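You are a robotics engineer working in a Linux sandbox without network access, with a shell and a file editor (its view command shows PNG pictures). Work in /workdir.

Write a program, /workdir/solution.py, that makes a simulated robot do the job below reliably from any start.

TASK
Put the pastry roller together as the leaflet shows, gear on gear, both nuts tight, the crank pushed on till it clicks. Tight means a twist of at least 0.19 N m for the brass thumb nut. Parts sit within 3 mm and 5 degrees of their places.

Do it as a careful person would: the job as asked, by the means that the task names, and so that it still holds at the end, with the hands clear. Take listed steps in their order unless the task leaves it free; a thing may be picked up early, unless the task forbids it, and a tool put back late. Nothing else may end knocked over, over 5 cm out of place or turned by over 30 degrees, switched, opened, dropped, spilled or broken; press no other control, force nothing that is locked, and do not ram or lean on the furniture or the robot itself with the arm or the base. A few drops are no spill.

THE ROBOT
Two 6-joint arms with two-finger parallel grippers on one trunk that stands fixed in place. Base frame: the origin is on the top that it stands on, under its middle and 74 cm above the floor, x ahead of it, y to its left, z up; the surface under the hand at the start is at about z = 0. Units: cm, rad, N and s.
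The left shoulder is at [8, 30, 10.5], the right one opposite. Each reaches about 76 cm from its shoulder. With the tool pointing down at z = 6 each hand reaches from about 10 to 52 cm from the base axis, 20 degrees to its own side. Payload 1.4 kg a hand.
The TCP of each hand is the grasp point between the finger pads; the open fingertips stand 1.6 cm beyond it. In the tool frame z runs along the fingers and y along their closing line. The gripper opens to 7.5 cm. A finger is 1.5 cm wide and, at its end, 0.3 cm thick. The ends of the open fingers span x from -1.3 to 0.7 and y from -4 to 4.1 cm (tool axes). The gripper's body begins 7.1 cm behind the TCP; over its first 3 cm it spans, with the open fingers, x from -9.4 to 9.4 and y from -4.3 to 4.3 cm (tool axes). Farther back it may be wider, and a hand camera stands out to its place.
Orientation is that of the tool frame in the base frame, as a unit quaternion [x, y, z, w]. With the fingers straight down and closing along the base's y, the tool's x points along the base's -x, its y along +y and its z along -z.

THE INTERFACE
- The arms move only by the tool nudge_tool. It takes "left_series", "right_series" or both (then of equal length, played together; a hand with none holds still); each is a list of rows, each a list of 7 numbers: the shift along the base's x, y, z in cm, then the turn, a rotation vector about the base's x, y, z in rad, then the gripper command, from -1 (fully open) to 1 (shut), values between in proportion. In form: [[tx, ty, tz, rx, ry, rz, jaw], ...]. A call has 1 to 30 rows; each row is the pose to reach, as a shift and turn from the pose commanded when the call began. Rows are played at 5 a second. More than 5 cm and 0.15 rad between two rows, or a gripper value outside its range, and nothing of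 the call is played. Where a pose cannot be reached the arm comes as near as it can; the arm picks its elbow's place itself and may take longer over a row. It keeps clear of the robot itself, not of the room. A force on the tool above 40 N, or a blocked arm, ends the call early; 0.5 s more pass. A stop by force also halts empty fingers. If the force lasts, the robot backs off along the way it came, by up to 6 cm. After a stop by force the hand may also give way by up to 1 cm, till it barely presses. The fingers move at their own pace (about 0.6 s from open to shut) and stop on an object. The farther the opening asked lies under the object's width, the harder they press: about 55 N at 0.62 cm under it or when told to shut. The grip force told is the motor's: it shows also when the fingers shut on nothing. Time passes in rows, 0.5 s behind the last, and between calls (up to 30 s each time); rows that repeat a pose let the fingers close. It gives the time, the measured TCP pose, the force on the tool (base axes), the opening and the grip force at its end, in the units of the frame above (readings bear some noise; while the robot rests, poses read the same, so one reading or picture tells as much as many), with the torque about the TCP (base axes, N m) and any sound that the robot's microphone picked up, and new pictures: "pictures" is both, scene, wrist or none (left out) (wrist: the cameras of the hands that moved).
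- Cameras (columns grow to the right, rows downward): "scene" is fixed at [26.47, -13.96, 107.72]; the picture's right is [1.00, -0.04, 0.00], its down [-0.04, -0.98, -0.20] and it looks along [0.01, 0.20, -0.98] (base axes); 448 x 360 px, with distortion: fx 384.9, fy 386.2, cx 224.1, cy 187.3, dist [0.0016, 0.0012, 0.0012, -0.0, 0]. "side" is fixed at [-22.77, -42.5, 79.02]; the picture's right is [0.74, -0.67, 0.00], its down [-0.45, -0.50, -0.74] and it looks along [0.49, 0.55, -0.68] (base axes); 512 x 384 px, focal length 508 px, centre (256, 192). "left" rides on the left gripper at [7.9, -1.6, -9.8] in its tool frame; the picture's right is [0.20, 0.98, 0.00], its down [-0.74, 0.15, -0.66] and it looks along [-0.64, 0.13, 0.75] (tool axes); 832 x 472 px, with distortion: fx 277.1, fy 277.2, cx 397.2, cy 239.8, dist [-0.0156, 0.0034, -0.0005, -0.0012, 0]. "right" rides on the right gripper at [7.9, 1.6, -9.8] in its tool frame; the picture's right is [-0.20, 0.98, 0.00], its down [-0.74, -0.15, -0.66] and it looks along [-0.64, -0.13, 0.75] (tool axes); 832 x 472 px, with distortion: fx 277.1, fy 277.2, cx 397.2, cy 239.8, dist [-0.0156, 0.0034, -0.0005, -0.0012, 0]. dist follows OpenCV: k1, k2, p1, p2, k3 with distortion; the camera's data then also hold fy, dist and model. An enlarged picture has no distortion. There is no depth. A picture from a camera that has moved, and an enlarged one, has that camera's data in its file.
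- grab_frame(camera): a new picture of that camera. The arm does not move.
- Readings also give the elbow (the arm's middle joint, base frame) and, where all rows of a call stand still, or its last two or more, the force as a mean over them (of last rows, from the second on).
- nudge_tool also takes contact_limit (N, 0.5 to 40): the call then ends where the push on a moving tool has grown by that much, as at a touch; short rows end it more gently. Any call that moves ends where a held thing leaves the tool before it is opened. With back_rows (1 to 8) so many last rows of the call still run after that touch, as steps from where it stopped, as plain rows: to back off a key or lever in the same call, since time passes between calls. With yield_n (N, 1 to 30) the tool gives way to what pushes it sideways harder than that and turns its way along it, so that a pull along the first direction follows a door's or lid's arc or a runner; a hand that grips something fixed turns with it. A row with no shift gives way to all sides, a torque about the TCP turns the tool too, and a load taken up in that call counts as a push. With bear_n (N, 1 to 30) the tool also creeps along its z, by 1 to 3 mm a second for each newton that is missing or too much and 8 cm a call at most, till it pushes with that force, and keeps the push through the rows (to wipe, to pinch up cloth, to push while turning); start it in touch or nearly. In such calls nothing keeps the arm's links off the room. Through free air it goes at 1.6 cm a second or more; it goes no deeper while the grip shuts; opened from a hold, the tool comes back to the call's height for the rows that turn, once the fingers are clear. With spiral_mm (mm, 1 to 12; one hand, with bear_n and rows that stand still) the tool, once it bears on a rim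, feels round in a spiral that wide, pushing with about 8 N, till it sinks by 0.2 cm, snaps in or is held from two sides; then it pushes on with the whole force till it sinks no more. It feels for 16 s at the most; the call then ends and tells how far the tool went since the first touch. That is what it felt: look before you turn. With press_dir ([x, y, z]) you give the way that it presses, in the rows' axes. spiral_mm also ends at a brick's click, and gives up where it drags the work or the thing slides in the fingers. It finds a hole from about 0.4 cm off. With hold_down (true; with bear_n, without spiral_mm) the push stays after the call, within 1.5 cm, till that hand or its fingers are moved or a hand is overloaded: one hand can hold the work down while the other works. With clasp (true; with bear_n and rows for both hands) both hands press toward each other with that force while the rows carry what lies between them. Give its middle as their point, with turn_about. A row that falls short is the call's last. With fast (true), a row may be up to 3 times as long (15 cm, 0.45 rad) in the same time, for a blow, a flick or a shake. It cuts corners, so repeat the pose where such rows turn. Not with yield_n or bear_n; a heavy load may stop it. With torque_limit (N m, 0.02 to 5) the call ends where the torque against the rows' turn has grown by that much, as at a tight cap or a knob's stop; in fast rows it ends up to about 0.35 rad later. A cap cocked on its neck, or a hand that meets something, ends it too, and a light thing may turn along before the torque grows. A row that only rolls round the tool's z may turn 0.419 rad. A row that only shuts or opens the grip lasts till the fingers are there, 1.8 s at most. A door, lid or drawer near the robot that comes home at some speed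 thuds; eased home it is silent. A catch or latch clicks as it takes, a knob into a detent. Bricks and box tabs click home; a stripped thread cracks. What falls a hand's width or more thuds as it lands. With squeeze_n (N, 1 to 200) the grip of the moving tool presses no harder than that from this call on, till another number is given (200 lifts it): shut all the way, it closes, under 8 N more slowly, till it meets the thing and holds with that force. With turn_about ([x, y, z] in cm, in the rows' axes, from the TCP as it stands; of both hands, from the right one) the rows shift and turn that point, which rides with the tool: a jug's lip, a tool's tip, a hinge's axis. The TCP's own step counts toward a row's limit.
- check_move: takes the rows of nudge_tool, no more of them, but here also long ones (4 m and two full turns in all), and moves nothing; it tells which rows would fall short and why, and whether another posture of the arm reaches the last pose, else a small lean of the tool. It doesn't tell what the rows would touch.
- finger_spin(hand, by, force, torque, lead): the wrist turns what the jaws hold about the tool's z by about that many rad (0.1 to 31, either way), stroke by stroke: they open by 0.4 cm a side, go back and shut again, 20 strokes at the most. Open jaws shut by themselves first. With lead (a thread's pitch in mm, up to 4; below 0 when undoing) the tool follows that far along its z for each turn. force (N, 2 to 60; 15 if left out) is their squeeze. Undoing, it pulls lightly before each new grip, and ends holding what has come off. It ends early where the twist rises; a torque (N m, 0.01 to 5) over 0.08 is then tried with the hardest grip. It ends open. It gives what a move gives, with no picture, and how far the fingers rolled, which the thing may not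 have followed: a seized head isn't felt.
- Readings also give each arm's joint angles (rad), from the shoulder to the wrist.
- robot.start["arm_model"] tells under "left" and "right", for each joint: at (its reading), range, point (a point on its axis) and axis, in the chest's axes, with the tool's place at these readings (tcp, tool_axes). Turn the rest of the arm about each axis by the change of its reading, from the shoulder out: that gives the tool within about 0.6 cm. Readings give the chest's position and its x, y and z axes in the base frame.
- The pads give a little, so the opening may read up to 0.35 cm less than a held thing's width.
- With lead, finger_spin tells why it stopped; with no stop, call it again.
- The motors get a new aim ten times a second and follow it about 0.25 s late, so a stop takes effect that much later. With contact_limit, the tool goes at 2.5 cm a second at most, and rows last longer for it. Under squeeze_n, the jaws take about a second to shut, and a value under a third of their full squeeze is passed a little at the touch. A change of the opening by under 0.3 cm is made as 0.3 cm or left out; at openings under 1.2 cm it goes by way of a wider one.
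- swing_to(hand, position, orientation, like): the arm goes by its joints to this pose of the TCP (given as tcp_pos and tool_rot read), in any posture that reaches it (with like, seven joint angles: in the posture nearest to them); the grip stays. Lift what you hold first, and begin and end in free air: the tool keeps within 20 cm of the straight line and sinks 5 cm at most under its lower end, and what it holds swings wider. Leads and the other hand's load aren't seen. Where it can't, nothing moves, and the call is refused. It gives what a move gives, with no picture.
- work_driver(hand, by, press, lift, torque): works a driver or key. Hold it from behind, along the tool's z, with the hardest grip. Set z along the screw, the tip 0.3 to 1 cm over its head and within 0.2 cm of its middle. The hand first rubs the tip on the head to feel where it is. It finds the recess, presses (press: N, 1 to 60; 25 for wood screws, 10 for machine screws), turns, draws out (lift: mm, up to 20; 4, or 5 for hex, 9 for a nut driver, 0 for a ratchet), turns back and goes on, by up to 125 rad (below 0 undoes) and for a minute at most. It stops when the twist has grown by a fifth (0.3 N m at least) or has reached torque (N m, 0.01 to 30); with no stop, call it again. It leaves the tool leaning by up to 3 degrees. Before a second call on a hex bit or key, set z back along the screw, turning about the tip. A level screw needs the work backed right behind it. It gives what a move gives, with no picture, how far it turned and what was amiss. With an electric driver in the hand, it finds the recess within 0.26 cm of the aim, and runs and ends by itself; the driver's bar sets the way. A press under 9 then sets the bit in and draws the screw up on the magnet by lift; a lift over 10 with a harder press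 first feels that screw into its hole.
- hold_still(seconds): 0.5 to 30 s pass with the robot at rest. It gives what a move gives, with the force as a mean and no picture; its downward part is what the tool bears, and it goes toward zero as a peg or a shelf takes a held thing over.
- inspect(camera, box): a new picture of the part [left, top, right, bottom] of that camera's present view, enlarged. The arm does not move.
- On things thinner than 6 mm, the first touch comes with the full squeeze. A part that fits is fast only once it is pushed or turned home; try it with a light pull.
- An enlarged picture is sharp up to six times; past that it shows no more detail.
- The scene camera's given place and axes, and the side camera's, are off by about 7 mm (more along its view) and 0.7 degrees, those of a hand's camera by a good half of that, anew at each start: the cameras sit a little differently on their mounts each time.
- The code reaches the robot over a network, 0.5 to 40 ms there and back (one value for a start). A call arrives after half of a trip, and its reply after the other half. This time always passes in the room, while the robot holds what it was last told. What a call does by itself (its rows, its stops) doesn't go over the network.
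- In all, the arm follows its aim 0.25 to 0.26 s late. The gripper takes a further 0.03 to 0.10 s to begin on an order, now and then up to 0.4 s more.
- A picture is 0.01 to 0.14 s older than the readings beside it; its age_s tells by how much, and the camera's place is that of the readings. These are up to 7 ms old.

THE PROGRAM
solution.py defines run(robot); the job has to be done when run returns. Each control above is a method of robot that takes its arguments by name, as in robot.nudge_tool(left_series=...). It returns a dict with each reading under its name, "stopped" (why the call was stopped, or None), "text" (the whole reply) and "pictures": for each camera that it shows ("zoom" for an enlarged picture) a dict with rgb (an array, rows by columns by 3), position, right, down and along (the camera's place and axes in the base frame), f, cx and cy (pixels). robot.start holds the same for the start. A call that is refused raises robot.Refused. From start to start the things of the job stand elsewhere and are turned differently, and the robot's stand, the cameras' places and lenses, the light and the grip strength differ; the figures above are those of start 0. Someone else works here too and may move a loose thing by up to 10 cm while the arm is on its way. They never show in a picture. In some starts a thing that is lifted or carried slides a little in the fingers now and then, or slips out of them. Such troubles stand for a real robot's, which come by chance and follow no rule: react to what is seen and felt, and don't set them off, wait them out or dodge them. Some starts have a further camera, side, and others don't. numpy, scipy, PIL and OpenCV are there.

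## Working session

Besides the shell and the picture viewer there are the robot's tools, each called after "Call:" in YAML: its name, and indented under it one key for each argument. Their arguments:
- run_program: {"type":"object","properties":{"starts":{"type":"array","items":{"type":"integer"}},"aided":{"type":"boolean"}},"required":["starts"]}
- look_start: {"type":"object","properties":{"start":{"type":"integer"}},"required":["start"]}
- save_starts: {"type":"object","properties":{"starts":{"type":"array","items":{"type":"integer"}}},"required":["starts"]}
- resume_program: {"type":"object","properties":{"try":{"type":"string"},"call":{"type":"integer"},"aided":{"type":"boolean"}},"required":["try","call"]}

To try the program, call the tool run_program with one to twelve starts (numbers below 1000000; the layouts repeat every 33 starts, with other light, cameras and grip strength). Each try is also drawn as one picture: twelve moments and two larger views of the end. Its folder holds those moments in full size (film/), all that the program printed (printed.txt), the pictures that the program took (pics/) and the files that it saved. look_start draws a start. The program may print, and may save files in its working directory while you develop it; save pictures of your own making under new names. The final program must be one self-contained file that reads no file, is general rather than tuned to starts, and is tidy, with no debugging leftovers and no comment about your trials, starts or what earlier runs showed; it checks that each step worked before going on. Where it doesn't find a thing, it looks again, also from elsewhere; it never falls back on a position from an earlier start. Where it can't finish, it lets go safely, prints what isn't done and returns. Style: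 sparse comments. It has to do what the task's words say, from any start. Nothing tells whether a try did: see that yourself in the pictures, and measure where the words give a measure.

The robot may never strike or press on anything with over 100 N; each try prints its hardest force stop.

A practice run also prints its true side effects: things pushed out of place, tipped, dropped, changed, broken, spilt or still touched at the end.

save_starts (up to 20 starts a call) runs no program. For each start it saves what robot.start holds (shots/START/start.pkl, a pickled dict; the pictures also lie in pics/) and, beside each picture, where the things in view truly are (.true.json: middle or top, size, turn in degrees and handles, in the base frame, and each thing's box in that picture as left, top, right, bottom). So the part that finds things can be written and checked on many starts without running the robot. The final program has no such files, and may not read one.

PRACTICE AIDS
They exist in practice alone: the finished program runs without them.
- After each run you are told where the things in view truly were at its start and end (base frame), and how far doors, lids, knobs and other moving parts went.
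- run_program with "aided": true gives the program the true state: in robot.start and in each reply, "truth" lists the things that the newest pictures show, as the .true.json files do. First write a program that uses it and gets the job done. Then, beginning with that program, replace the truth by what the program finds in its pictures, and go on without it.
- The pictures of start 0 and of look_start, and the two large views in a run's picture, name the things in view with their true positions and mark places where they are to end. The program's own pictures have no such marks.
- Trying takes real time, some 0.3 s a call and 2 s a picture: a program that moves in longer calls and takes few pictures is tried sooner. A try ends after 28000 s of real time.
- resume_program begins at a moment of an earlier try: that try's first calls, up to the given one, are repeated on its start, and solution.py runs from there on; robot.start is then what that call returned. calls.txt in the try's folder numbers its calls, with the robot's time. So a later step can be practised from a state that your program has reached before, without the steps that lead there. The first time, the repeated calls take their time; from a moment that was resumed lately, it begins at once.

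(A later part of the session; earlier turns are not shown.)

```bash
cd /workdir && cat src/5_arm.py
```

```text
# -------------------------------------------------------------------- arms

TREMBLE = np.linspace(FRICTION_LAG + [0.007, 0, 0, 0.002, 0.006, 0.006], 0.5 * FRICTION_LAG, 12)
TREMBLE *= np.cos(np.arange(12) * np.pi / 2)[:, None]


class Arm:
    """One arm. Joint angles are as the motors read them; poses are true ones, by the calibration."""

    def __init__(self, cell, side):
        self.cell, self.side = cell, side
        self.sign = 1 if side == 'left' else -1
        start = cell.robot.start
        self.base = shift(np.array(start['chest position']).round(1) * [1, 1, 0] + [6, 30 * self.sign, 0])
        self.take(start)
        view = Picture(start['pictures'][side])
        self.lens = view.f, view.c, view.size
        self.given_mount = inv(forward(self.base, self.q)) @ view.camera
        self.white = np.median(view.rgb[-70:, 330:470].reshape(-1, 3), 0)
        self.housing = camera_model(self.given_mount)
        self.sightings, self.finger_sighting = [], None
        self.calibrate(np.zeros(18))
        self.postures = np.random.default_rng(0).uniform([-1.4, -1, -1, 0.3, -1.1, -1.95], [1.4, 0.8, 1, 1.45, 1.1, 1.95],
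                                                         (80000, 6))
        self.eyes, self.used = forward(self.base, self.postures) @ self.given_mount, []
        self.goal, self.aim = self.q.copy(), self.q.copy()
        self.parked = np.array([self.sign, -0.3, -0.05, 1.35, 0, 0])
        self.lead, self.trim = np.zeros(6), np.zeros(6)
        self.width, self.held, self.grip, self.hold_width = min(self.opening, 7.5), None, None, 0.0

    def calibrate(self, errors):
        self.errors, self.offset = errors, errors[:6]
        self.stand, self.mount = self.base @ untwist(errors[6:12]), self.given_mount @ untwist(errors[12:])

    def take(self, reply):
        self.reading = {key[len(self.side) + 1:]: value for key, value in reply.items() if key.startswith(self.side)}
        self.q = inverse(self.base, pose(Rotation.from_quat(self.reading['tool_rot']).as_matrix(),
                                         self.reading['tcp_pos']))
        self.opening = self.reading['opening']

    def links(self, q):
        return chain(self.stand, q + self.offset + FLEX * gravity_torque(chain(self.base, q)))

    def pose_at(self, q):
        return self.links(q)[..., 6, :, :]

    def joints_for(self, T):
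        q = inverse(self.stand, T) - self.offset
        return q - FLEX * gravity_torque(chain(self.base, q))

    def nearest(self, T):
        """Joint angles that reach the position of T, leaning the tool as far as the limits demand."""
        for _ in range(8):
            q = np.clip(self.joints_for(T), LOW + 0.04, HIGH - 0.04)
            T = pose(self.pose_at(q)[..., :3, :3], T[..., :3, 3])
        return q

    @property
    def tool(self):
        return self.pose_at(self.q)

    @property
    def camera(self):
        return self.tool @ self.mount

    def hand(self, tools, opening=None):
        opening = self.opening if opening is None else opening
        return [(fingers_model(round(opening * 10) / 10), tools), (PALM, tools), (self.housing, tools)]

    def body(self, q, opening=None, load=True):
        links = self.links(q)
        tools = links[..., 6, :, :]
        parts = self.hand(tools, opening) + [(ARM_LINKS[i], links[..., i, :, :]) for i in (1, 2, 3)]
        return parts + ([(self.held.model, tools @ self.grip)] if self.held and load else [])

    def gaps(self, q, opening=None, ignore=(), load=True, most=2.0, planning=False):
        """For each posture, the least gap to the things, the table and the robot itself."""
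        body, other = self.body(q, opening, load), self.cell.other(self)
        rest = other.body(other.parked if planning else other.q) + [(ARM_LINKS[0], other.stand)]
        folded = [(model, inv(body[3][1]) @ tools) for model, tools in body[:3]]
        return np.minimum.reduce([
            clearance(body, self.cell.things(ignore), most),
            clearance(body, rest, most + 3, floor=False) - 3,
            clearance(body[:3], [(ARM_LINKS[0], self.stand), (TRUNK, np.eye(4))], most + 2, floor=False) - 2,
            clearance(folded, [(ARM_LINKS[1], np.eye(4))], most + 1.5, floor=False) - 1.5])

    # Moving

    def yielding(self, q, point, force, torque=(0, 0, 0)):
        """How far the aims must lie beyond the joints to exert a force at a point, and a torque."""
        J = jacobian(self.links(q), point)
        return np.einsum('...wj,...w->...j', J, np.concatenate(np.broadcast_arrays(force, torque), -1)) / STIFFNESS

    def play(self, path, extra=0.0, lead=True, settle=False, **options):
        """Plays joint angles as rows, aiming ahead for friction and weight. Returns the last reply.

        With settle it ends in a dying tremble, which centres the joints in their friction and backlash."""
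        path, aims = np.atleast_2d(path), []
        for q in path:
            self.lead = np.clip(self.lead + 3 * (q - self.goal), -FRICTION_LAG, FRICTION_LAG) * lead
            self.goal = q
            aims.append(q + self.lead + self.trim)
        if settle:
            path, aims = np.vstack([path, self.goal + 0 * TREMBLE]), np.vstack([aims, self.goal + self.trim + TREMBLE])
            self.lead = np.zeros(6)
        aims = aims + np.zeros_like(path) + extra
        if self.held:
            centres = apply(self.pose_at(path) @ self.grip, self.held.model.centre[None])[:, 0]
            aims += self.yielding(path, centres, self.held.kind.weight * Z)
        aims = np.clip(aims, LOW + 0.003, HIGH - 0.003)
        steps = np.diff(forward(self.base, np.vstack([self.aim, aims])), axis=0)
        sizes = np.maximum(norm(steps[:, :3, 3]) / 4.5, norm(steps[:, :3, :3].reshape(-1, 9)) / 0.18)
        parts = (sizes / (3 if options.get('fast') else 1)).astype(int) + 1
        aims = np.vstack([np.linspace(a, b, n + 1)[1:] for a, b, n in zip(np.vstack([self.aim, aims]), aims, parts)])
        while len(aims):
            now, poses = forward(self.base, self.aim), forward(self.base, aims[:30])
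            turns = rotvec(poses[:, :3, :3] @ now[:3, :3].T)
            n = np.argmax(np.r_[norm(turns), 9] > 2.8)
            rows = np.c_[poses[:, :3, 3] - now[:3, 3], turns, np.full(len(poses), 1 - self.width / 3.75)][:n]
            reply = self.cell.call('nudge_tool', **{self.side + '_series': rows.tolist()}, **options)
            self.aim, aims = aims[n - 1], aims[n:]
            if 'out of reach' in reply['text']:
                reply['stopped'] = reply['stopped'] or 'out of reach'
            if reply['stopped']:
                self.forget_aim()
            if self.held and self.opening < self.hold_width - 0.6:
                raise Failed(f'the {self.release().kind.name} slipped from the fingers')
            if reply['stopped']:
                break
        return reply

    def release(self):
        part, self.held = self.held, None
        part.pose = self.tool @ self.grip
        return part

    def forget_aim(self):
        self.goal, self.aim, self.lead = self.q.copy(), self.q + self.trim, np.zeros(6)

    def paced(self, corners, step):
        """Rows along joint-space corners, about step cm apart, starting and ending gently."""
        fine = np.vstack([np.linspace(a, b, 12)[:-1] for a, b in zip(corners, corners[1:])] + [corners[-1]])
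        moves = np.diff(forward(self.base, fine), axis=0)
        lengths = np.maximum(norm(moves[:, :3, 3]), 24 * norm(moves[:, :3, :3].reshape(-1, 9)))
        way = np.r_[0, np.cumsum(np.maximum(lengths, 25 * np.abs(np.diff(fine, axis=0)).max(1)) + 1e-6)]
        n = int(way[-1] / step + 1.9)
        pace = np.minimum(np.minimum(np.arange(1, n + 1), np.arange(n, 0, -1)), 2.5)
        return np.array([np.interp(np.cumsum(pace) / pace.sum() * way[-1], way, joint) for joint in fine.T]).T

    def line(self, T, step=1.0, **options):
        """Moves the tool straight to a pose."""
        corners = self.nearest(between(self.pose_at(self.goal), T, np.linspace(0, 1, 7)[1:]))
        return self.play(np.vstack([self.paced(np.vstack([self.goal, corners]), step), corners[-1]]), **options)

    def raised(self, q, height):
        T = self.pose_at(q)
        return self.nearest(shift(0, 0, max(0, height - T[2, 3])) @ T)

    def travel(self, q, ignore=(), settle=False):
        """Moves to joint angles along a way that keeps clear of everything."""
        ends = np.array([self.goal, q])
        opening = max(self.opening, self.width)
        tips, room = self.pose_at(ends)[:, :3, 3], self.gaps(ends, opening, ignore)
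        random = np.random.default_rng(0)
        nodes = list(ends) + [self.raised(end, z) for end in ends for z in (12, 21, 29)]
        nodes += [self.raised(ends[0] + share * (ends[1] - ends[0]) + random.normal(0, 0.3, 6), 27)
                  for share in random.random(14)]

        def free(i, j):
            path = self.paced(np.array([nodes[i], nodes[j]]), 1.5)
            places = self.pose_at(path)[:, :3, 3]
            away = norm(places[:, None] - tips)
            high = places[:, 2] >= np.minimum((tips[:, 2] - 1 + 0.3 * away).min(1), 11)
            needed = np.minimum((room - 0.15 + 0.2 * away).min(1), 1.8)
            return high.all() and np.all(self.gaps(path, opening, ignore) >= needed)

        reply = self.play(np.vstack([self.paced(shortest_way(nodes, free), 2.6 if self.held else 3.6), q]), settle=settle)
        if norm(self.miss()) > 2:
            self.forget_aim()
            raise Failed(f'the {self.side} arm did not get through: {reply["stopped"] or "it is held back"}')

    def reach(self, T, tolerance=0.05):
        """Comes to rest at a pose close by, trimming the aim by what it misses."""
        for gain in (0.8, 0.5, 0.4):
            self.line(T, settle=True)
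            self.learn(gain)
            if norm(self.miss() * [1, 1, 0.5]) < tolerance:
                break

    def learn(self, gain):
        say('    learn', self.miss(), (self.goal - self.q) * 1000, self.trim * 1000)
        self.trim = np.clip(self.trim + gain * (self.goal - self.q), -0.04, 0.04)

    def miss(self):
        """From where the fingertips should be to where they are."""
        return np.subtract(*apply(self.pose_at(np.array([self.q, self.goal])), 1.6 * Z[None])[:, 0])

    def park(self):
        if norm(self.parked - self.goal) > 0.1:
            self.travel(self.parked)

    def jaws(self, width, **options):
        self.width = float(np.clip(width, 0, 7.5))
        return self.play([self.goal] * 3, **options)

    # Seeing

    def look(self, points=None, margin=0.0):
        """A picture of the hand's camera; with points, enlarged on them with a margin in cm."""
        if points is None:
            data = self.cell.call('grab_frame', camera=self.side)['pictures'][self.side]
        else:
            f, c, size = self.lens
            local = apply(inv(self.camera), np.atleast_2d(points))
            depth = np.maximum(local[:, 2:], 3)
            low = (f * (local[:, :2] - margin) / depth + c).min(0).clip(0, size - 40)
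            high = (f * (local[:, :2] + margin) / depth + c).max(0).clip(low + 30, size)
            box = [int(edge) for edge in (*low, *high)]
            data = self.cell.call('inspect', camera=self.side, box=box)['pictures']['zoom']
        picture = Picture(data, self.camera, self.hand(self.tool)[:2], self.white)
        picture.arm, picture.q = self, self.q
        return picture

    def update(self, picture):
        """Places one of its pictures anew, by the present calibration."""
        tool = self.pose_at(picture.q)
        picture.camera, picture.hand = tool @ self.mount, [(model, tool) for model, _ in picture.hand]

    def face(self, points, near, far, variety=0.0):
        """Goes where the camera, near to far away, sees points well; variety favours postures not used before."""
        rays = points.mean(0) - self.eyes[:, :3, 3]
        aimed = np.sum(self.eyes[:, :3, 2] * unit(rays), 1) > 0.8
        picks = np.flatnonzero(aimed & (norm(rays) > near) & (norm(rays) < far) & (unit(rays)[:, 2] < -0.45))
        q, cameras = self.postures[picks], self.eyes[picks]
        local = apply(inv(cameras), points)
        u, v = np.moveaxis(local[..., :2] / np.maximum(local[..., 2:], 0.1), -1, 0)
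        beside_fingers = np.abs(u) > 0.25 + 0.7 * v + self.width / 12 * (v > -0.25)
        free = (np.abs(u) < 1.2) & (v > -0.7) & (v < 0.4) & (beside_fingers | (v < -0.25))
        sight = np.mean(free * (cameras[:, None, 2, 3] - points[:, 2]) * near / norm(local) ** 2, 1) * free.mean(1)
        novelty = norm(q[:, None] - self.postures[self.used])
        novelty += norm(cameras[:, None, :3, 3] - self.eyes[self.used, :3, 3]) / 12
        score = sight + variety * novelty.min(1, initial=4) * (sight > 0.2) - 0.02 * norm(q - self.goal)
        order = np.argsort(-score)[:400]
        order = order[self.gaps(q[order], most=2.5) >= 2.5] if len(order) else order
        if not len(order):
            raise Failed(f'no view for the {self.side} camera')
        self.used.append(picks[order[0]])
        self.travel(q[order[0]], settle=True)
```

```bash
cd /workdir && cat src/6_cell.py src/7_frame.py
```

```text
# ---------------------------------------------------------------- the cell

TABLE = (12, 52), (-70, 66)
TRAYS = {'narrow tray': [name for name in ('nut', 'cap', 'pressure block', 'spacer', 'bearing') for _ in range(2)],
         'wide tray': ['short roller', 'short roller', 'crank', 'feed table']}


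class Cell:
    """The arms and what is known of the things on the table."""

    def __init__(self, robot):
        self.robot = robot
        self.arms = [Arm(self, 'left'), Arm(self, 'right')]
        self.frame, self.trays, self.parts, self.fixtures = None, [], [], [TRUNK, UNSEEN]

    def call(self, name, **arguments):
        reply = getattr(self.robot, name)(**arguments)
        if 'left_tcp_pos' in reply:
            for arm in self.arms:
                arm.take(reply)
        return reply

    def other(self, arm):
        return self.arms[arm is self.arms[0]]

    def things(self, ignore=()):
        """The model and pose of all that stands on the table."""
        ignore = [None, *ignore] + [arm.held for arm in self.arms]
        return [(model, np.eye(4)) for model in self.fixtures] + [
            (thing.model, thing.pose) for thing in [self.frame] + self.trays + self.parts if thing not in ignore]

    # Calibration: joint offsets, the arms' stands and the cameras' mounts, from the fingers and the frame

    def sight_fingers(self, arm):
        tips = np.array([(0, side * y, z) for side in (-1, 1) for y, z in ((4, 1.6), (5, -3))])
        picture, model = arm.look(apply(arm.tool, tips), 1.2), fingers_model(round(arm.opening, 1))
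        picture.camera, picture.hand = arm.given_mount, []
        spread = spread_of(0.4, 0.4 * DEG, arm.mount[:3, 3])
        T = capture([picture], model, np.eye(4), spread, 0.3)
        T, told, found = fit([picture], model, T, spread, 0.15, np.eye(4))
        if found > 0.5:
            arm.finger_sighting = inv(arm.given_mount) @ T, weight_of(told, 0.04, 0.3 * DEG)
            arm.width = 0.0

    def sight_frame(self, picture):
        """Looks for the frame in one picture whose camera may be some degrees off."""
        picture.arm.update(picture)
        known = picture.arm.sightings
        region = np.add.outer(self.frame.pose[:2, 3], (-6, 6)) if known else TABLE
        results = [(0, None, None)]
        for T in ([self.frame.pose] if known else []) + search([picture], KINDS['frame'], region, 4):
            spread = spread_of(0.4, 2.5 * DEG, (inv(T) @ picture.camera)[:3, 3]) + spread_of(0.5, 1.5 * DEG)
            T = capture([picture], FRAME, T, spread, 0.7, 400)
            for reach in (0.7, 0.3):
                T, told, found = fit([picture], FRAME, T, 16 * spread, reach)
            results.append((found * min(1, evidence(picture, FRAME, T[None], 0.2)[2, 0] / 0.6), T, told))
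            if known and results[-1][0] > 0.5:
                break
        found, T, told = max(results, key=lambda result: result[0])
        if found > 0.45:
            picture.arm.sightings.append((picture.q, inv(picture.camera) @ T, weight_of(told, 0.04, 0.12 * DEG)))
            self.frame = self.frame or Thing(KINDS['frame'], T)
            self.calibrate()

    def calibrate(self):
        def misses(x):
            rows = [(x[:36].reshape(2, 18) / ERROR_SIZES).ravel()]
            for arm, errors in zip(self.arms, x[:36].reshape(2, 18)):
                arm.calibrate(errors)
                if arm.finger_sighting:
                    rows.append(arm.finger_sighting[1] @ twist(inv(arm.mount @ arm.finger_sighting[0])))
                if arm.sightings:
                    q, seen, weights = map(np.array, zip(*arm.sightings))
                    off = twist(inv(arm.pose_at(q) @ arm.mount @ seen) @ flat(*x[36:], FEET))
                    rows.append(np.einsum('nij,nj->ni', weights, off).ravel())
            return np.concatenate(rows)

        x = np.r_[self.arms[0].errors, self.arms[1].errors, self.frame.pose[:2, 3], heading(self.frame.pose)]
        for loss in ('soft_l1', 'cauchy'):
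            x = least_squares(misses, x, loss=loss, f_scale=2, x_scale='jac', max_nfev=25).x
        self.frame.pose = flat(*x[36:], FEET)
        misses(x)

    # Survey

    def survey(self):
        for arm in self.arms:
            arm.line(shift(0, 0, max(2, 22 - arm.tool[2, 3])) @ arm.tool, 2.5)
        for arm in self.arms:
            arm.park()
        pictures = self.look_over(0)
        for _ in range(2):
            pictures += [] if self.frame else self.look_over(0.2)
        if not self.frame:
            raise Failed('the frame was not found')
        for arm in self.arms:
            for _ in range(12):
                if len(arm.sightings) < 7 or not arm.finger_sighting:
                    arm.face(thinned(self.frame.points, 30), 24, 38, 0.4)
                    if not arm.finger_sighting:
                        self.sight_fingers(arm)
                    self.sight_frame(arm.look(self.frame.points if arm.sightings else None, 2))
            arm.park()
            if len(arm.sightings) < 4:
                raise Failed(f'the {arm.side} camera could not make out the frame')
        for picture in pictures:
            picture.arm.update(picture)
        self.find_parts(pictures)
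        self.fixtures = [TRUNK, FAR_SIDE]

    def look_over(self, variety):
        pictures = []
        for arm in self.arms:
            for y in (48, 26, 6):
                spots = grid((18, 50), (y - 18, y + 19), 6) * [1, arm.sign]
                arm.face(np.c_[spots, np.ones(len(spots))], 34, 48, variety)
                if not arm.finger_sighting:
                    self.sight_fingers(arm)
                    arm.play(arm.goal, settle=True)
                pictures.append(arm.look())
            arm.park()
        for picture in pictures[::-1]:
            self.sight_frame(picture)
        return pictures

    def nearer(self, point):
        return min(self.arms, key=lambda arm: norm(arm.stand[:2, 3] - point[:2]))

    def view(self, region, count):
        """Pictures of a region of the table from fresh viewpoints."""
        spots = grid(*region, 5)
        points = np.vstack([np.c_[spots, np.full(len(spots), z)] for z in (0, 5)])
        arm, pictures = self.nearer(region.mean(1)), []
        self.other(arm).park()
        for _ in range(count):
            arm.face(points, 30, 45, 0.08)
            pictures.append(arm.look(points, 3))
        return pictures

    def find_parts(self, overviews):
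        for name, contents in TRAYS.items():
            trays = locate(overviews, KINDS[name], ((22, 44), TABLE[1]), 4, [self.frame] + self.trays, blur=0.5)
            self.trays += [tray for tray in trays[:1] if tray.score > 0.55]
            region = around(trays[0].points, 0) if trays else np.array(TABLE)
            pictures, wanted = [], list(contents)
            for margin in (0, 5, 12, 40):
                region = np.clip(region + [-margin, margin], *np.array(TABLE).T[..., None])
                pictures += self.view(region, 2) + (overviews if margin == 12 else [])
                wanted = [name for name in wanted if not self.find(KINDS[name], pictures, region)]
                if not wanted:
                    break
            else:
                raise Failed(f'not found: {", ".join(wanted)}')
            if 'short roller' in contents:
                rollers = [part for part in self.parts if part.kind.name == 'short roller']
                longer = max(rollers, key=lambda part: merit(pictures, AXLE_END, part.pose[None], 0.2)[0])
                longer.kind, longer.model = KINDS['long roller'], LONG_ROLLER

    def find(self, kind, pictures, region):
        known = [self.frame] + self.parts
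        for thing in locate(pictures, kind, region, 6, known):
            if thing.score > kind.least and not any(other.covers(thing.centre) for other in known):
                self.parts.append(thing)
                say('found', kind.name, thing.centre, thing.score)
                return True
        return False

    def confirm(self, part, pictures):
        """Whether a loose part lies about where it was; if so, its pose is refined."""
        for picture in pictures:
            picture.blockers = self.things([part])
        spread = lying(part.pose, 0.4, 0.5 / part.model.radius, 0.15, 0.4 * DEG)
        T = capture(pictures, part.model, part.pose, spread, 0.3, 200)
        T, _, found = fit(pictures, part.model, T, spread, 0.2, part.pose)
        score = merit(pictures, part.model, T[None], 0.25)[0]
        say('confirm', part.kind.name, round(found, 2), round(score, 2), twist(inv(part.pose) @ T))
        for picture in pictures:
            picture.blockers = []
        if found > 0.25 and score > part.kind.least:
            part.pose = T
            return True
        return False

    def find_again(self, part):
        """Looks for a part round its last place, then farther off; checks its neighbours on the way."""
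        self.parts.remove(part)
        wanted, last = [part.kind], part.centre[:2]
        tiles = sorted(grid((21, 45), (-55, 56), 22), key=lambda tile: norm(tile - last))
        for centre in [last, last, *tiles]:
            region = np.clip(centre[:, None] + [-13, 13], *np.array(TABLE).T[..., None])
            pictures = self.view(region, 2)
            for other in list(self.parts):
                if other.seat is None and norm(other.centre[:2] - centre) < 10 and not self.confirm(other, pictures):
                    self.parts.remove(other)
                    wanted.append(other.kind)
            wanted = [kind for kind in wanted if not self.find(kind, pictures, region)]
            if not wanted:
                return
        raise Failed(f'not found: {", ".join(kind.name for kind in wanted)}')

    def place_frame(self, T):
        self.frame.pose = T
        for part in self.parts:
            if part.seat is not None:
                part.pose = T @ part.seat

    def see_frame(self, arm):
        picture = arm.look(self.frame.points, 2)
        T = self.frame.pose
        spread = lying(T, 0.8, 4 * DEG, 0.2, 0.5 * DEG)
        T, _, found = fit([picture], FRAME, capture([picture], FRAME, T, spread, 0.6), spread, 0.4, T)
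        say('see_frame', found, twist(inv(self.frame.pose) @ T))
        self.place_frame(flat(*T[:2, 3], heading(T), FEET))


# -------------------------------------------------------- moving the frame
# Lifted a little by one cheek, the frame turns on its far edge or slides lengthwise, like a wheelbarrow.

RIM = np.array([p for p in itertools.product(np.linspace(-10.5, 10.5, 8), np.linspace(-7, 7, 6), [0])
                if abs(p[0]) > 10 or abs(p[1]) > 6])
STUDS = np.array([(-CHEEK, STUD, 0), (CHEEK, STUD, 0)])
MOVES = [(side, shift(-10.5 * side, 0, 0) @ flat(way, 0, angle * DEG) @ shift(10.5 * side, 0, 0))
         for side in (-1, 1) for way, angle in ((2, 0), (-2, 0), (0, 6), (0, -6))]
CHEEK_GRIPS = grips((0, 180), (0.2, 8.6), (-15, 0, 15))


def handy(cell, T, slack):
    """Whether the frame stands where one arm reaches well over both studs, with room for the crank."""
    crank = apply(T, np.array([(17, SLOT, 0)]))[0]
    return norm(crank) > 18 - slack and crank[0] < 38 + slack and any(
        np.abs(norm(apply(T, STUDS)[:, :2] - arm.stand[:2, 3]) - 26.5).max() < slack for arm in cell.arms)


def frame_route(cell):
    """The moves, as (number, pose after it), that bring the frame to a handy place."""
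    spots = grid((-10, 80), (-90, 90), 0.5)
    spots = np.c_[spots, np.full(len(spots), 0.3)]
    room = np.min([model.distance(apply(inv(T), spots)) for model, T in cell.things([cell.frame])
                   + [(ARM_LINKS[0], arm.stand) for arm in cell.arms]], 0).reshape(180, 360)
    stands = np.array([arm.stand[:2, 3] for arm in cell.arms])

    def gap(T):
        return room[tuple(np.round(2 * apply(T, RIM)[:, :2] + (20, 180)).astype(int).T)].min()

    least, tie = min(gap(cell.frame.pose) - 0.3, 1), itertools.count()
    queue, seen = [(0, next(tie), [(-9, cell.frame.pose)])], set()
    while queue:
        cost, _, route = heapq.heappop(queue)
        last, T = route[-1]
        key = last // 4, round(T[0, 3] / 1.5), round(T[1, 3] / 1.5), round(heading(T) / (6 * DEG))
        if key in seen:
            continue
        seen.add(key)
        if handy(cell, T, 3) and gap(T) > 1.5:
            return route[1:]
        for number, (side, move) in enumerate(MOVES):
            cheek = apply(np.array([T, T @ move]), np.array([(side * CHEEK, SLOT, 0)]))[..., :2]
            if np.all(np.abs(norm(cheek - stands) - 28) < 12, 0).any() and (free := gap(T @ move)) > least:
                price = 1 + 2 * (number != last) + 8 * (number // 4 != last // 4) + max(0, 2.5 - free) ** 2
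                heapq.heappush(queue, (cost + price, next(tie), route + [(number, T @ move)]))
    raise Failed('there is no room to move the frame')


def walk_frame(cell, arm, route):
    """Follows a route with the frame in the hand, adding as much force as its friction turns out to need."""
    grip, extra = inv(cell.frame.pose) @ arm.tool, np.zeros(6)
    height, width = arm.tool[2, 3], arm.opening

    def pull(T, force):
        nonlocal extra
        q = arm.nearest(T)
        before, extra = extra, arm.yielding(q, T[:3, 3], force)
        arm.play(np.linspace(arm.goal, q, 6)[1:], np.linspace(before, extra, 6)[1:], lead=False)
        0 and say('walk', force, -arm.miss(), rotvec(T[:3, :3] @ arm.tool[:3, :3].T) / DEG, arm.reading['force'], arm.opening)
        return -arm.miss() * [1, 1, 0]

    pull(shift(0, 0, 0.6) @ arm.tool, 12 * Z)
    for (number, T), (previous, _) in zip(route, [(None, None)] + route):
        target = shift(0, 0, 0.6) @ T @ grip
        if number != previous:
            force = 12 * Z + (7 if number % 4 < 2 else 2) * unit((target - arm.tool)[:3, 3] * [1, 1, 0])
        for _ in range(6):
            miss = pull(target, force)
            force = force + 1.3 * miss
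            if norm(miss) < 1 or abs(arm.opening - width) > 0.12:
                break
        if norm(miss) > 1.5 or abs(arm.opening - width) > 0.12:
            break
    for _ in range(2):
        pull(shift(0, 0, height - arm.tool[2, 3]) @ arm.tool, 0 * Z)
    yaw = wrap(heading(arm.tool[:, 1:]) - heading(grip[:, 1:]))
    cell.place_frame(flat(*(arm.tool[:3, 3] - rot(yaw * Z) @ grip[:3, 3])[:2], yaw, FEET))


def move_frame(cell):
    for _ in range(10):
        if handy(cell, cell.frame.pose, 5):
            return
        route = frame_route(cell)
        say('route', [n for n, _ in route], route[-1][1][:2, 3], heading(route[-1][1]) / DEG)
        side = MOVES[route[0][0]][0]
        route = list(itertools.takewhile(lambda step: MOVES[step[0]][0] == side, route))
        poses, choices = np.array([cell.frame.pose] + [T for _, T in route]), []
        for arm in cell.arms:
            arm.park()
        for arm, grip in itertools.product(cell.arms, shift(side * CHEEK, SLOT, 0) @ CHEEK_GRIPS):
            q = arm.joints_for(poses @ grip)
            count = np.argmin(np.r_[(leeway(q) > 0.1) & (arm.gaps(q, 7.5, [cell.frame]) > 1), False])
            if count > 1 and arm.gaps(q[:1], 7.5)[0] > 0.15:
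                choices.append((count + np.minimum(leeway(q[:count]), 0.3).min() - 0.4 * norm(grip[:2, 2]),
                                count, arm, grip))
        if not choices:
            raise Failed('no hand can take hold of the frame')
        _, count, arm, grip = max(choices, key=lambda choice: choice[0])
        say('frame grip', arm.side, count, len(route), grip[:3, 3], grip[:3, 0])
        arm.width = 7.5
        arm.travel(arm.nearest(shift(0, 0, 8.5) @ cell.frame.pose @ grip), settle=True)
        cell.see_frame(arm)
        arm.reach(shift(0, 0, 5.3) @ cell.frame.pose @ grip, 0.1)
        arm.line(cell.frame.pose @ grip)
        say('down', arm.miss())
        if norm(arm.miss()) < 0.8:
            arm.jaws(0)
            walk_frame(cell, arm, route[:count - 1])
            arm.jaws(7.5)
        arm.line(shift(0, 0, 8.5) @ arm.tool, 1.5)
        cell.see_frame(arm)
        say('frame', cell.frame.pose[:2, 3], heading(cell.frame.pose) / DEG)
    raise Failed('the frame could not be brought within reach')
```

```bash
cd /workdir && cat src/8_parts.py src/9_fasten.py
```

```text
# ---------------------------------------------------------- handling parts

def ease(arm, part, tools, away, spare):
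    """How freely the hand, open by spare cm, gets to each tool pose from a shift away; -inf where it can't."""
    shape, tools = tools.shape[:-2], tools.reshape(-1, 4, 4)
    _, firsts, copies = np.unique(tools.round(2) + 0.0, axis=0, return_index=True, return_inverse=True)
    q = arm.joints_for(np.array([np.eye(4), shift(away)])[:, None] @ tools[firsts])
    slack, gaps = leeway(q).min(0), np.ones(len(firsts))
    for postures in q:
        good = (slack > 0.07) & (gaps > 0.08)
        if good.any():
            gaps[good] = np.minimum(gaps[good], arm.gaps(postures[good], part.kind.width + spare, [part], False, 0.7, True))
    scores = 2 * np.minimum(slack, 0.25) + 0.5 * np.minimum(gaps, 0.6) + np.abs(tools[firsts, 2, 2])
    return np.where((slack > 0.07) & (gaps > 0.08), scores, -np.inf)[copies].reshape(shape)


def lying_ease(cell, part, poses):
    """By pose, then arm and grip."""
    return np.hstack([ease(arm, part, poses[:, None] @ part.kind.grips, 4 * Z, 1.5) for arm in cell.arms])


def seat_ease(cell, part, seat):
    """By twin, then arm and grip."""
    tools = cell.frame.pose @ seat.pose @ shift(seat.release * seat.out) @ part.kind.twins[:, None] @ part.kind.grips
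    away = cell.frame.pose[:3, :3] @ seat.out * (seat.depth - seat.release + 0.5)
    return np.hstack([ease(arm, part, tools, away, 0.7) for arm in cell.arms])


def free_spots(cell, part, count):
    """Poses in which a part can be laid on the bare table between the trays."""
    random, ys = np.random.default_rng(0), sorted(tray.centre[1] for tray in cell.trays)
    poses = flat(random.uniform(10, 45, 1500), random.uniform(*ys, 1500), random.uniform(0, 7, 1500), -TRAY_FLOOR)
    poses = poses @ np.array(part.kind.rests)[random.integers(len(part.kind.rests), size=1500)]
    return poses[clearance([(part.model, poses)], cell.things([part]), 2.6, floor=False) > 2.5][:count]


def plan(cell, part, seat):
    """The arm and grip for a part, and either its twin in the seat or a spot from which it can get there."""
    taking, seating = lying_ease(cell, part, part.pose[None])[0], seat_ease(cell, part, seat)
    worth, spot = seating.max(0), None
    if not np.isfinite(taking + worth).any():
        spots = free_spots(cell, part, 120)
        laying = lying_ease(cell, part, spots)
        for _ in range(3):
            onward = (laying + (laying + worth).max(1, keepdims=True)) / 3
            worth = onward.max(0)
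            if np.isfinite(taking + worth).any():
                spot = spots[onward[:, np.argmax(taking + worth)].argmax()]
                break
        else:
            raise Failed(f'no hand can bring the {part.kind.name} to its place')
    best = np.argmax(taking + worth)
    arm, grip = divmod(best, len(part.kind.grips))
    return cell.arms[arm], part.kind.grips[grip], part.kind.twins[seating[:, best].argmax()], spot


def see_held(cell, arm, picture, slide, swing):
    """Finds how the part sits in the fingers."""
    part, T = arm.held, arm.tool @ arm.grip
    picture.blockers = cell.things()
    M = inv(arm.grip)
    spread = spread_of((slide, 0.05, slide), (0.8 * DEG, swing, 0.8 * DEG), M[:3, 3] + M[:3, 2], M[:3, :3])
    T, _, found = fit([picture], part.model, T, spread, 1.5 * slide)
    say('see_held', round(found, 2), twist(inv(arm.tool @ arm.grip) @ T) * [1, 1, 1, 57, 57, 57])
    arm.grip, part.pose = inv(arm.tool) @ T, T


def pick(cell, arm, part, grip):
    cell.other(arm).park()
    arm.width, arm.trim = min(7.5, part.kind.width + 1.5), np.zeros(6)
    arm.travel(arm.nearest(shift(0, 0, 4) @ part.pose @ grip))
    if not cell.confirm(part, [arm.look(part.points, 1.5)]):
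        raise Failed(f'the {part.kind.name} is not where it was')
    arm.reach(part.pose @ grip, 0.15)
    if norm(arm.miss()) > 0.6:
        raise Failed(f'the hand did not get down to the {part.kind.name}')
    arm.jaws(0)
    say('gripped', arm.opening, arm.miss())
    if abs(arm.opening + 0.1 - part.kind.width) > 0.3:
        arm.jaws(part.kind.width + 1.5)
        raise Failed(f'the fingers did not close on the {part.kind.name}')
    arm.held, arm.grip, arm.hold_width, arm.trim = part, inv(arm.tool) @ part.pose, arm.opening, np.zeros(6)
    arm.grip[1, 3] -= (arm.grip @ grip)[1, 3]
    see_held(cell, arm, arm.look(part.points, 0.8), 0.15, 2 * DEG)
    arm.line(shift(0, 0, 4) @ arm.tool)


def let_go(arm, spare, away):
    arm.release()
    arm.jaws(arm.hold_width + 0.08 + spare)
    arm.trim = np.zeros(6)
    arm.line(shift(away) @ arm.pose_at(arm.goal), 1.2)


def lay_down(cell, arm, spot):
    arm.travel(arm.nearest(shift(0, 0, 4) @ spot @ inv(arm.grip)), settle=True)
    arm.learn(0.8)
    arm.line(shift(0, 0, -0.2) @ spot @ inv(arm.grip), 0.6, settle=True)
    say('laid', arm.miss())
    part = arm.held
    let_go(arm, 1.5, 5 * Z)
    part.pose = spot


def see_seat(cell, arm, seat, rough):
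    """Measures the held part and the frame about its seat in one picture."""
    part, F = arm.held, cell.frame.pose
    part.pose = arm.tool @ arm.grip
    entry = F @ seat.pose @ shift(seat.out * (seat.depth - 1))
    picture = arm.look(np.vstack([part.points, apply(entry, part.model.points)]), 6 if rough else 1.5)
    see_held(cell, arm, picture, 0.1 if rough else 0.04, DEG)
    picture.blockers = cell.things([cell.frame]) + [(part.model, part.pose)]
    size = 0.4 if rough else 0.08
    spread = spread_of((size, size, 0.1), (0.25 * DEG, 0.25 * DEG, 4 * size * DEG), seat.pose[:3, 3] + seat.out * seat.depth)
    T, _, found = fit([picture], FRAME, F, spread, 1.5 * size)
    say('see_frame', round(found, 2), twist(inv(F @ seat.pose) @ T @ seat.pose) * [1, 1, 1, 57, 57, 57])
    cell.place_frame(T)


def seated(cell, arm, seat, twin, out):
    """The tool pose that holds the part so many cm out of its seat."""
    return cell.frame.pose @ seat.pose @ shift(out * seat.out) @ twin @ inv(arm.grip)


def offset(cell, arm, seat, twin):
    return twist(inv(cell.frame.pose @ seat.pose) @ arm.tool @ arm.grip @ inv(twin)) * [1, 1, 1, 57, 57, 57]


def line_up(cell, arm, seat, twin):
    tool = functools.partial(seated, cell, arm, seat, twin)
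    arm.reach(tool(seat.depth + 0.35), 0.3)
    see_seat(cell, arm, seat, False)
    if norm(np.cross(offset(cell, arm, seat, twin)[:3], seat.out)) > 0.04:
        arm.reach(tool(seat.depth + 0.3))
    say('before', offset(cell, arm, seat, twin))


def approach(cell, arm, seat, twin):
    arm.travel(arm.nearest(seated(cell, arm, seat, twin, seat.depth + (3.4 if seat.kind.width == 2.7 else 1.5))), settle=True)
    arm.learn(0.8)
    see_seat(cell, arm, seat, True)


def enter(cell, arm, seat, twin):
    """Brings the held part into the mouth of its seat."""
    tool, off = (functools.partial(f, cell, arm, seat, twin) for f in (seated, offset))
    approach(cell, arm, seat, twin)
    for attempt in range(6):
        line_up(cell, arm, seat, twin)
        arm.line(tool(seat.depth - 0.8), 0.3)
        say('after', off())
        if off()[:3] @ seat.out > seat.depth - 0.35:
            arm.play(arm.goal, settle=True)
            say('trembled', off())
        if off()[:3] @ seat.out < seat.depth - 0.35:
            return
        see_seat(cell, arm, seat, False)
        say('stuck', off())
    raise Failed(f'the {seat.kind.name} did not go in')


def insert(cell, arm, seat, twin):
    tool, off, part = functools.partial(seated, cell, arm, seat, twin), functools.partial(offset, cell, arm, seat, twin), arm.held
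    enter(cell, arm, seat, twin)
    heights = np.linspace(0, seat.release, 8)
    gaps = arm.gaps(arm.nearest(np.array([tool(h) for h in heights])), part.kind.width + 0.7, load=False)
    release = heights[np.argmax(np.r_[gaps[:-1], 1] > 0.15)]
    arm.line(tool(release - 0.2), 0.7)
    say('seated', release, off(), arm.reading['force'])
    if off()[:3] @ seat.out > release + 0.2:
        arm.play(arm.goal, settle=True)
        say('seated', release, off(), arm.reading['force'])
    let_go(arm, 0.7, Z * max(2.5, seat.depth - release + 2))
    part.seat = seat.pose @ twin
    cell.place_frame(cell.frame.pose)
    picture = arm.look(part.points, 2)


def fetch(cell, seat):
    """Takes a part for a seat in a grip that fits there."""
    part = next(part for part in cell.parts if part.kind is seat.kind and part.seat is None)
    for _ in range(5):
        t0 = time.process_time()
        arm, grip, twin, spot = plan(cell, part, seat)
        say('FETCH', part.kind.name, arm.side, grip[:3, 3], grip[:3, 2], rotvec(twin[:3, :3]) / DEG, spot is not None and (spot[:2, 3], heading(spot) / DEG), 'cpu %.1f' % (time.process_time() - t0))
        pick(cell, arm, part, grip)
        if spot is None:
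            return arm, twin
        lay_down(cell, arm, spot)
    raise Failed(f'the {part.kind.name} could not be taken')


def mount(cell, seat):
    arm, twin = fetch(cell, seat)
    insert(cell, arm, seat, twin)


# ----------------------------------------------------------- nuts and crank

NUT_HOLD = shift(0, 0, 0.25) @ KINDS['nut'].grips[0]
SEATED_TWIST, TIGHT_TWIST = 0.17, 0.45  # N m as read, with the wrist's own friction


def swing(arm, T):
    """The yaws of the longest clockwise stroke about a nut's seat."""
    yaws = np.arange(360, -360, -4) * DEG
    good = leeway(arm.joints_for(T @ turn(Z, yaws) @ NUT_HOLD)) > 0.05
    runs = [list(run) for reached, run in itertools.groupby(range(len(yaws)), good.__getitem__) if reached]
    run = max(runs, key=len, default=[])
    if len(run) < 10:
        raise Failed('the hand cannot turn the nut')
    return np.linspace(yaws[run[0]], yaws[run[-1]], len(run) // 5 + 2)


def nut_height(cell, arm, seat):
    T = cell.frame.pose @ seat.pose
    picture, guess = arm.look(apply(T, NUT.points), 2), T @ shift(0, 0, 0.3)
    spread = spread_of((0.06, 0.06, 0.35), 0.3 * DEG)
    N, _, found = fit([picture], NUT, capture([picture], NUT, guess, spread, 0.2, 100), spread, 0.15, guess)
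    say('nut', round(found, 2), (inv(T) @ N)[:3, 3])
    if found < 0.35:
        raise Failed('the nut is not on its stud')
    return (inv(T) @ N)[2, 3]


def tighten(cell, arm, seat):
    """Runs a nut down in strokes with a grip that slips when it seats, then draws it tight with the full grip."""
    T, width = cell.frame.pose @ seat.pose, seat.kind.width
    yaws = swing(arm, T)
    back, forth = (arm.nearest(T @ shift(0, 0, z) @ turn(Z, yaws) @ NUT_HOLD) for z in (0, -0.15))
    arm.width = width + 1.1
    arm.line(shift(0, 0, 2.5) @ arm.pose_at(back[0]), 2)
    arm.line(arm.pose_at(back[0]), settle=True)
    arm.learn(0.8)
    twist_felt = 0
    for stroke in range(45):
        if stroke % 10 == 0:
            nut_height(cell, arm, seat)
        if twist_felt < SEATED_TWIST:
            arm.width = width - 0.35
            arm.play([arm.goal, *forth[1:]], fast=True)
            twist_felt = arm.reading['wrist_torque'][2]
            say('stroke', stroke, arm.reading['wrist_torque'], arm.reading['finger_force'], arm.opening, arm.miss(), (arm.goal - arm.q)[5])
        elif nut_height(cell, arm, seat) > 0.25:
            twist_felt = 0
        elif draw_tight(arm, T, yaws):
            arm.jaws(width + 1.1)
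            arm.line(shift(0, 0, 3) @ arm.tool)
            return
        arm.width = width + 1.1
        start = np.argmin(norm(back - arm.goal))
        arm.play([arm.goal, *back[start::-1]], fast=True)
    raise Failed('the nut did not get tight')


def draw_tight(arm, T, yaws):
    arm.jaws(0)
    yaw, felt = yaws[0], [0, 0]
    while yaw > yaws[-1] + 0.2:
        yaw -= np.clip(0.5 * (TIGHT_TWIST - felt[-1]), 0.03, 0.2)
        arm.play(arm.nearest(T @ turn(Z, yaw) @ NUT_HOLD), lead=False)
        felt.append(arm.reading['wrist_torque'][2])
        say('tight', (yaws[0] - yaw) / DEG, arm.reading['wrist_torque'], arm.opening)
        if np.mean(felt[-2:]) > TIGHT_TWIST:
            return True
    return False


def push_on(cell, arm, seat, twin):
    """Pushes the crank along its axle, harder step by step, until it clicks."""
    tool, off = (functools.partial(f, cell, arm, seat, twin) for f in (seated, offset))
    enter(cell, arm, seat, twin)
    arm.line(tool(0), 0.3)
    say('on', off())
    F = cell.frame.pose @ seat.pose
    for force in range(4, 37, 4):
        reply = arm.play([arm.goal] * 2, arm.yielding(arm.goal, F[:3, 3], -force * F[:3, 0]), lead=False)
        say('push', force, off(), arm.reading['force'], arm.opening)
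        if 'click' in reply['text'] or off()[0] < -0.8:
            break
    arm.play([arm.goal] * 2)
    say('eased', off())
    part = arm.held
    let_go(arm, 1.2, 4 * Z)
    part.seat = seat.pose @ twin
    cell.place_frame(cell.frame.pose)
    arm.look(part.points, 3)
```

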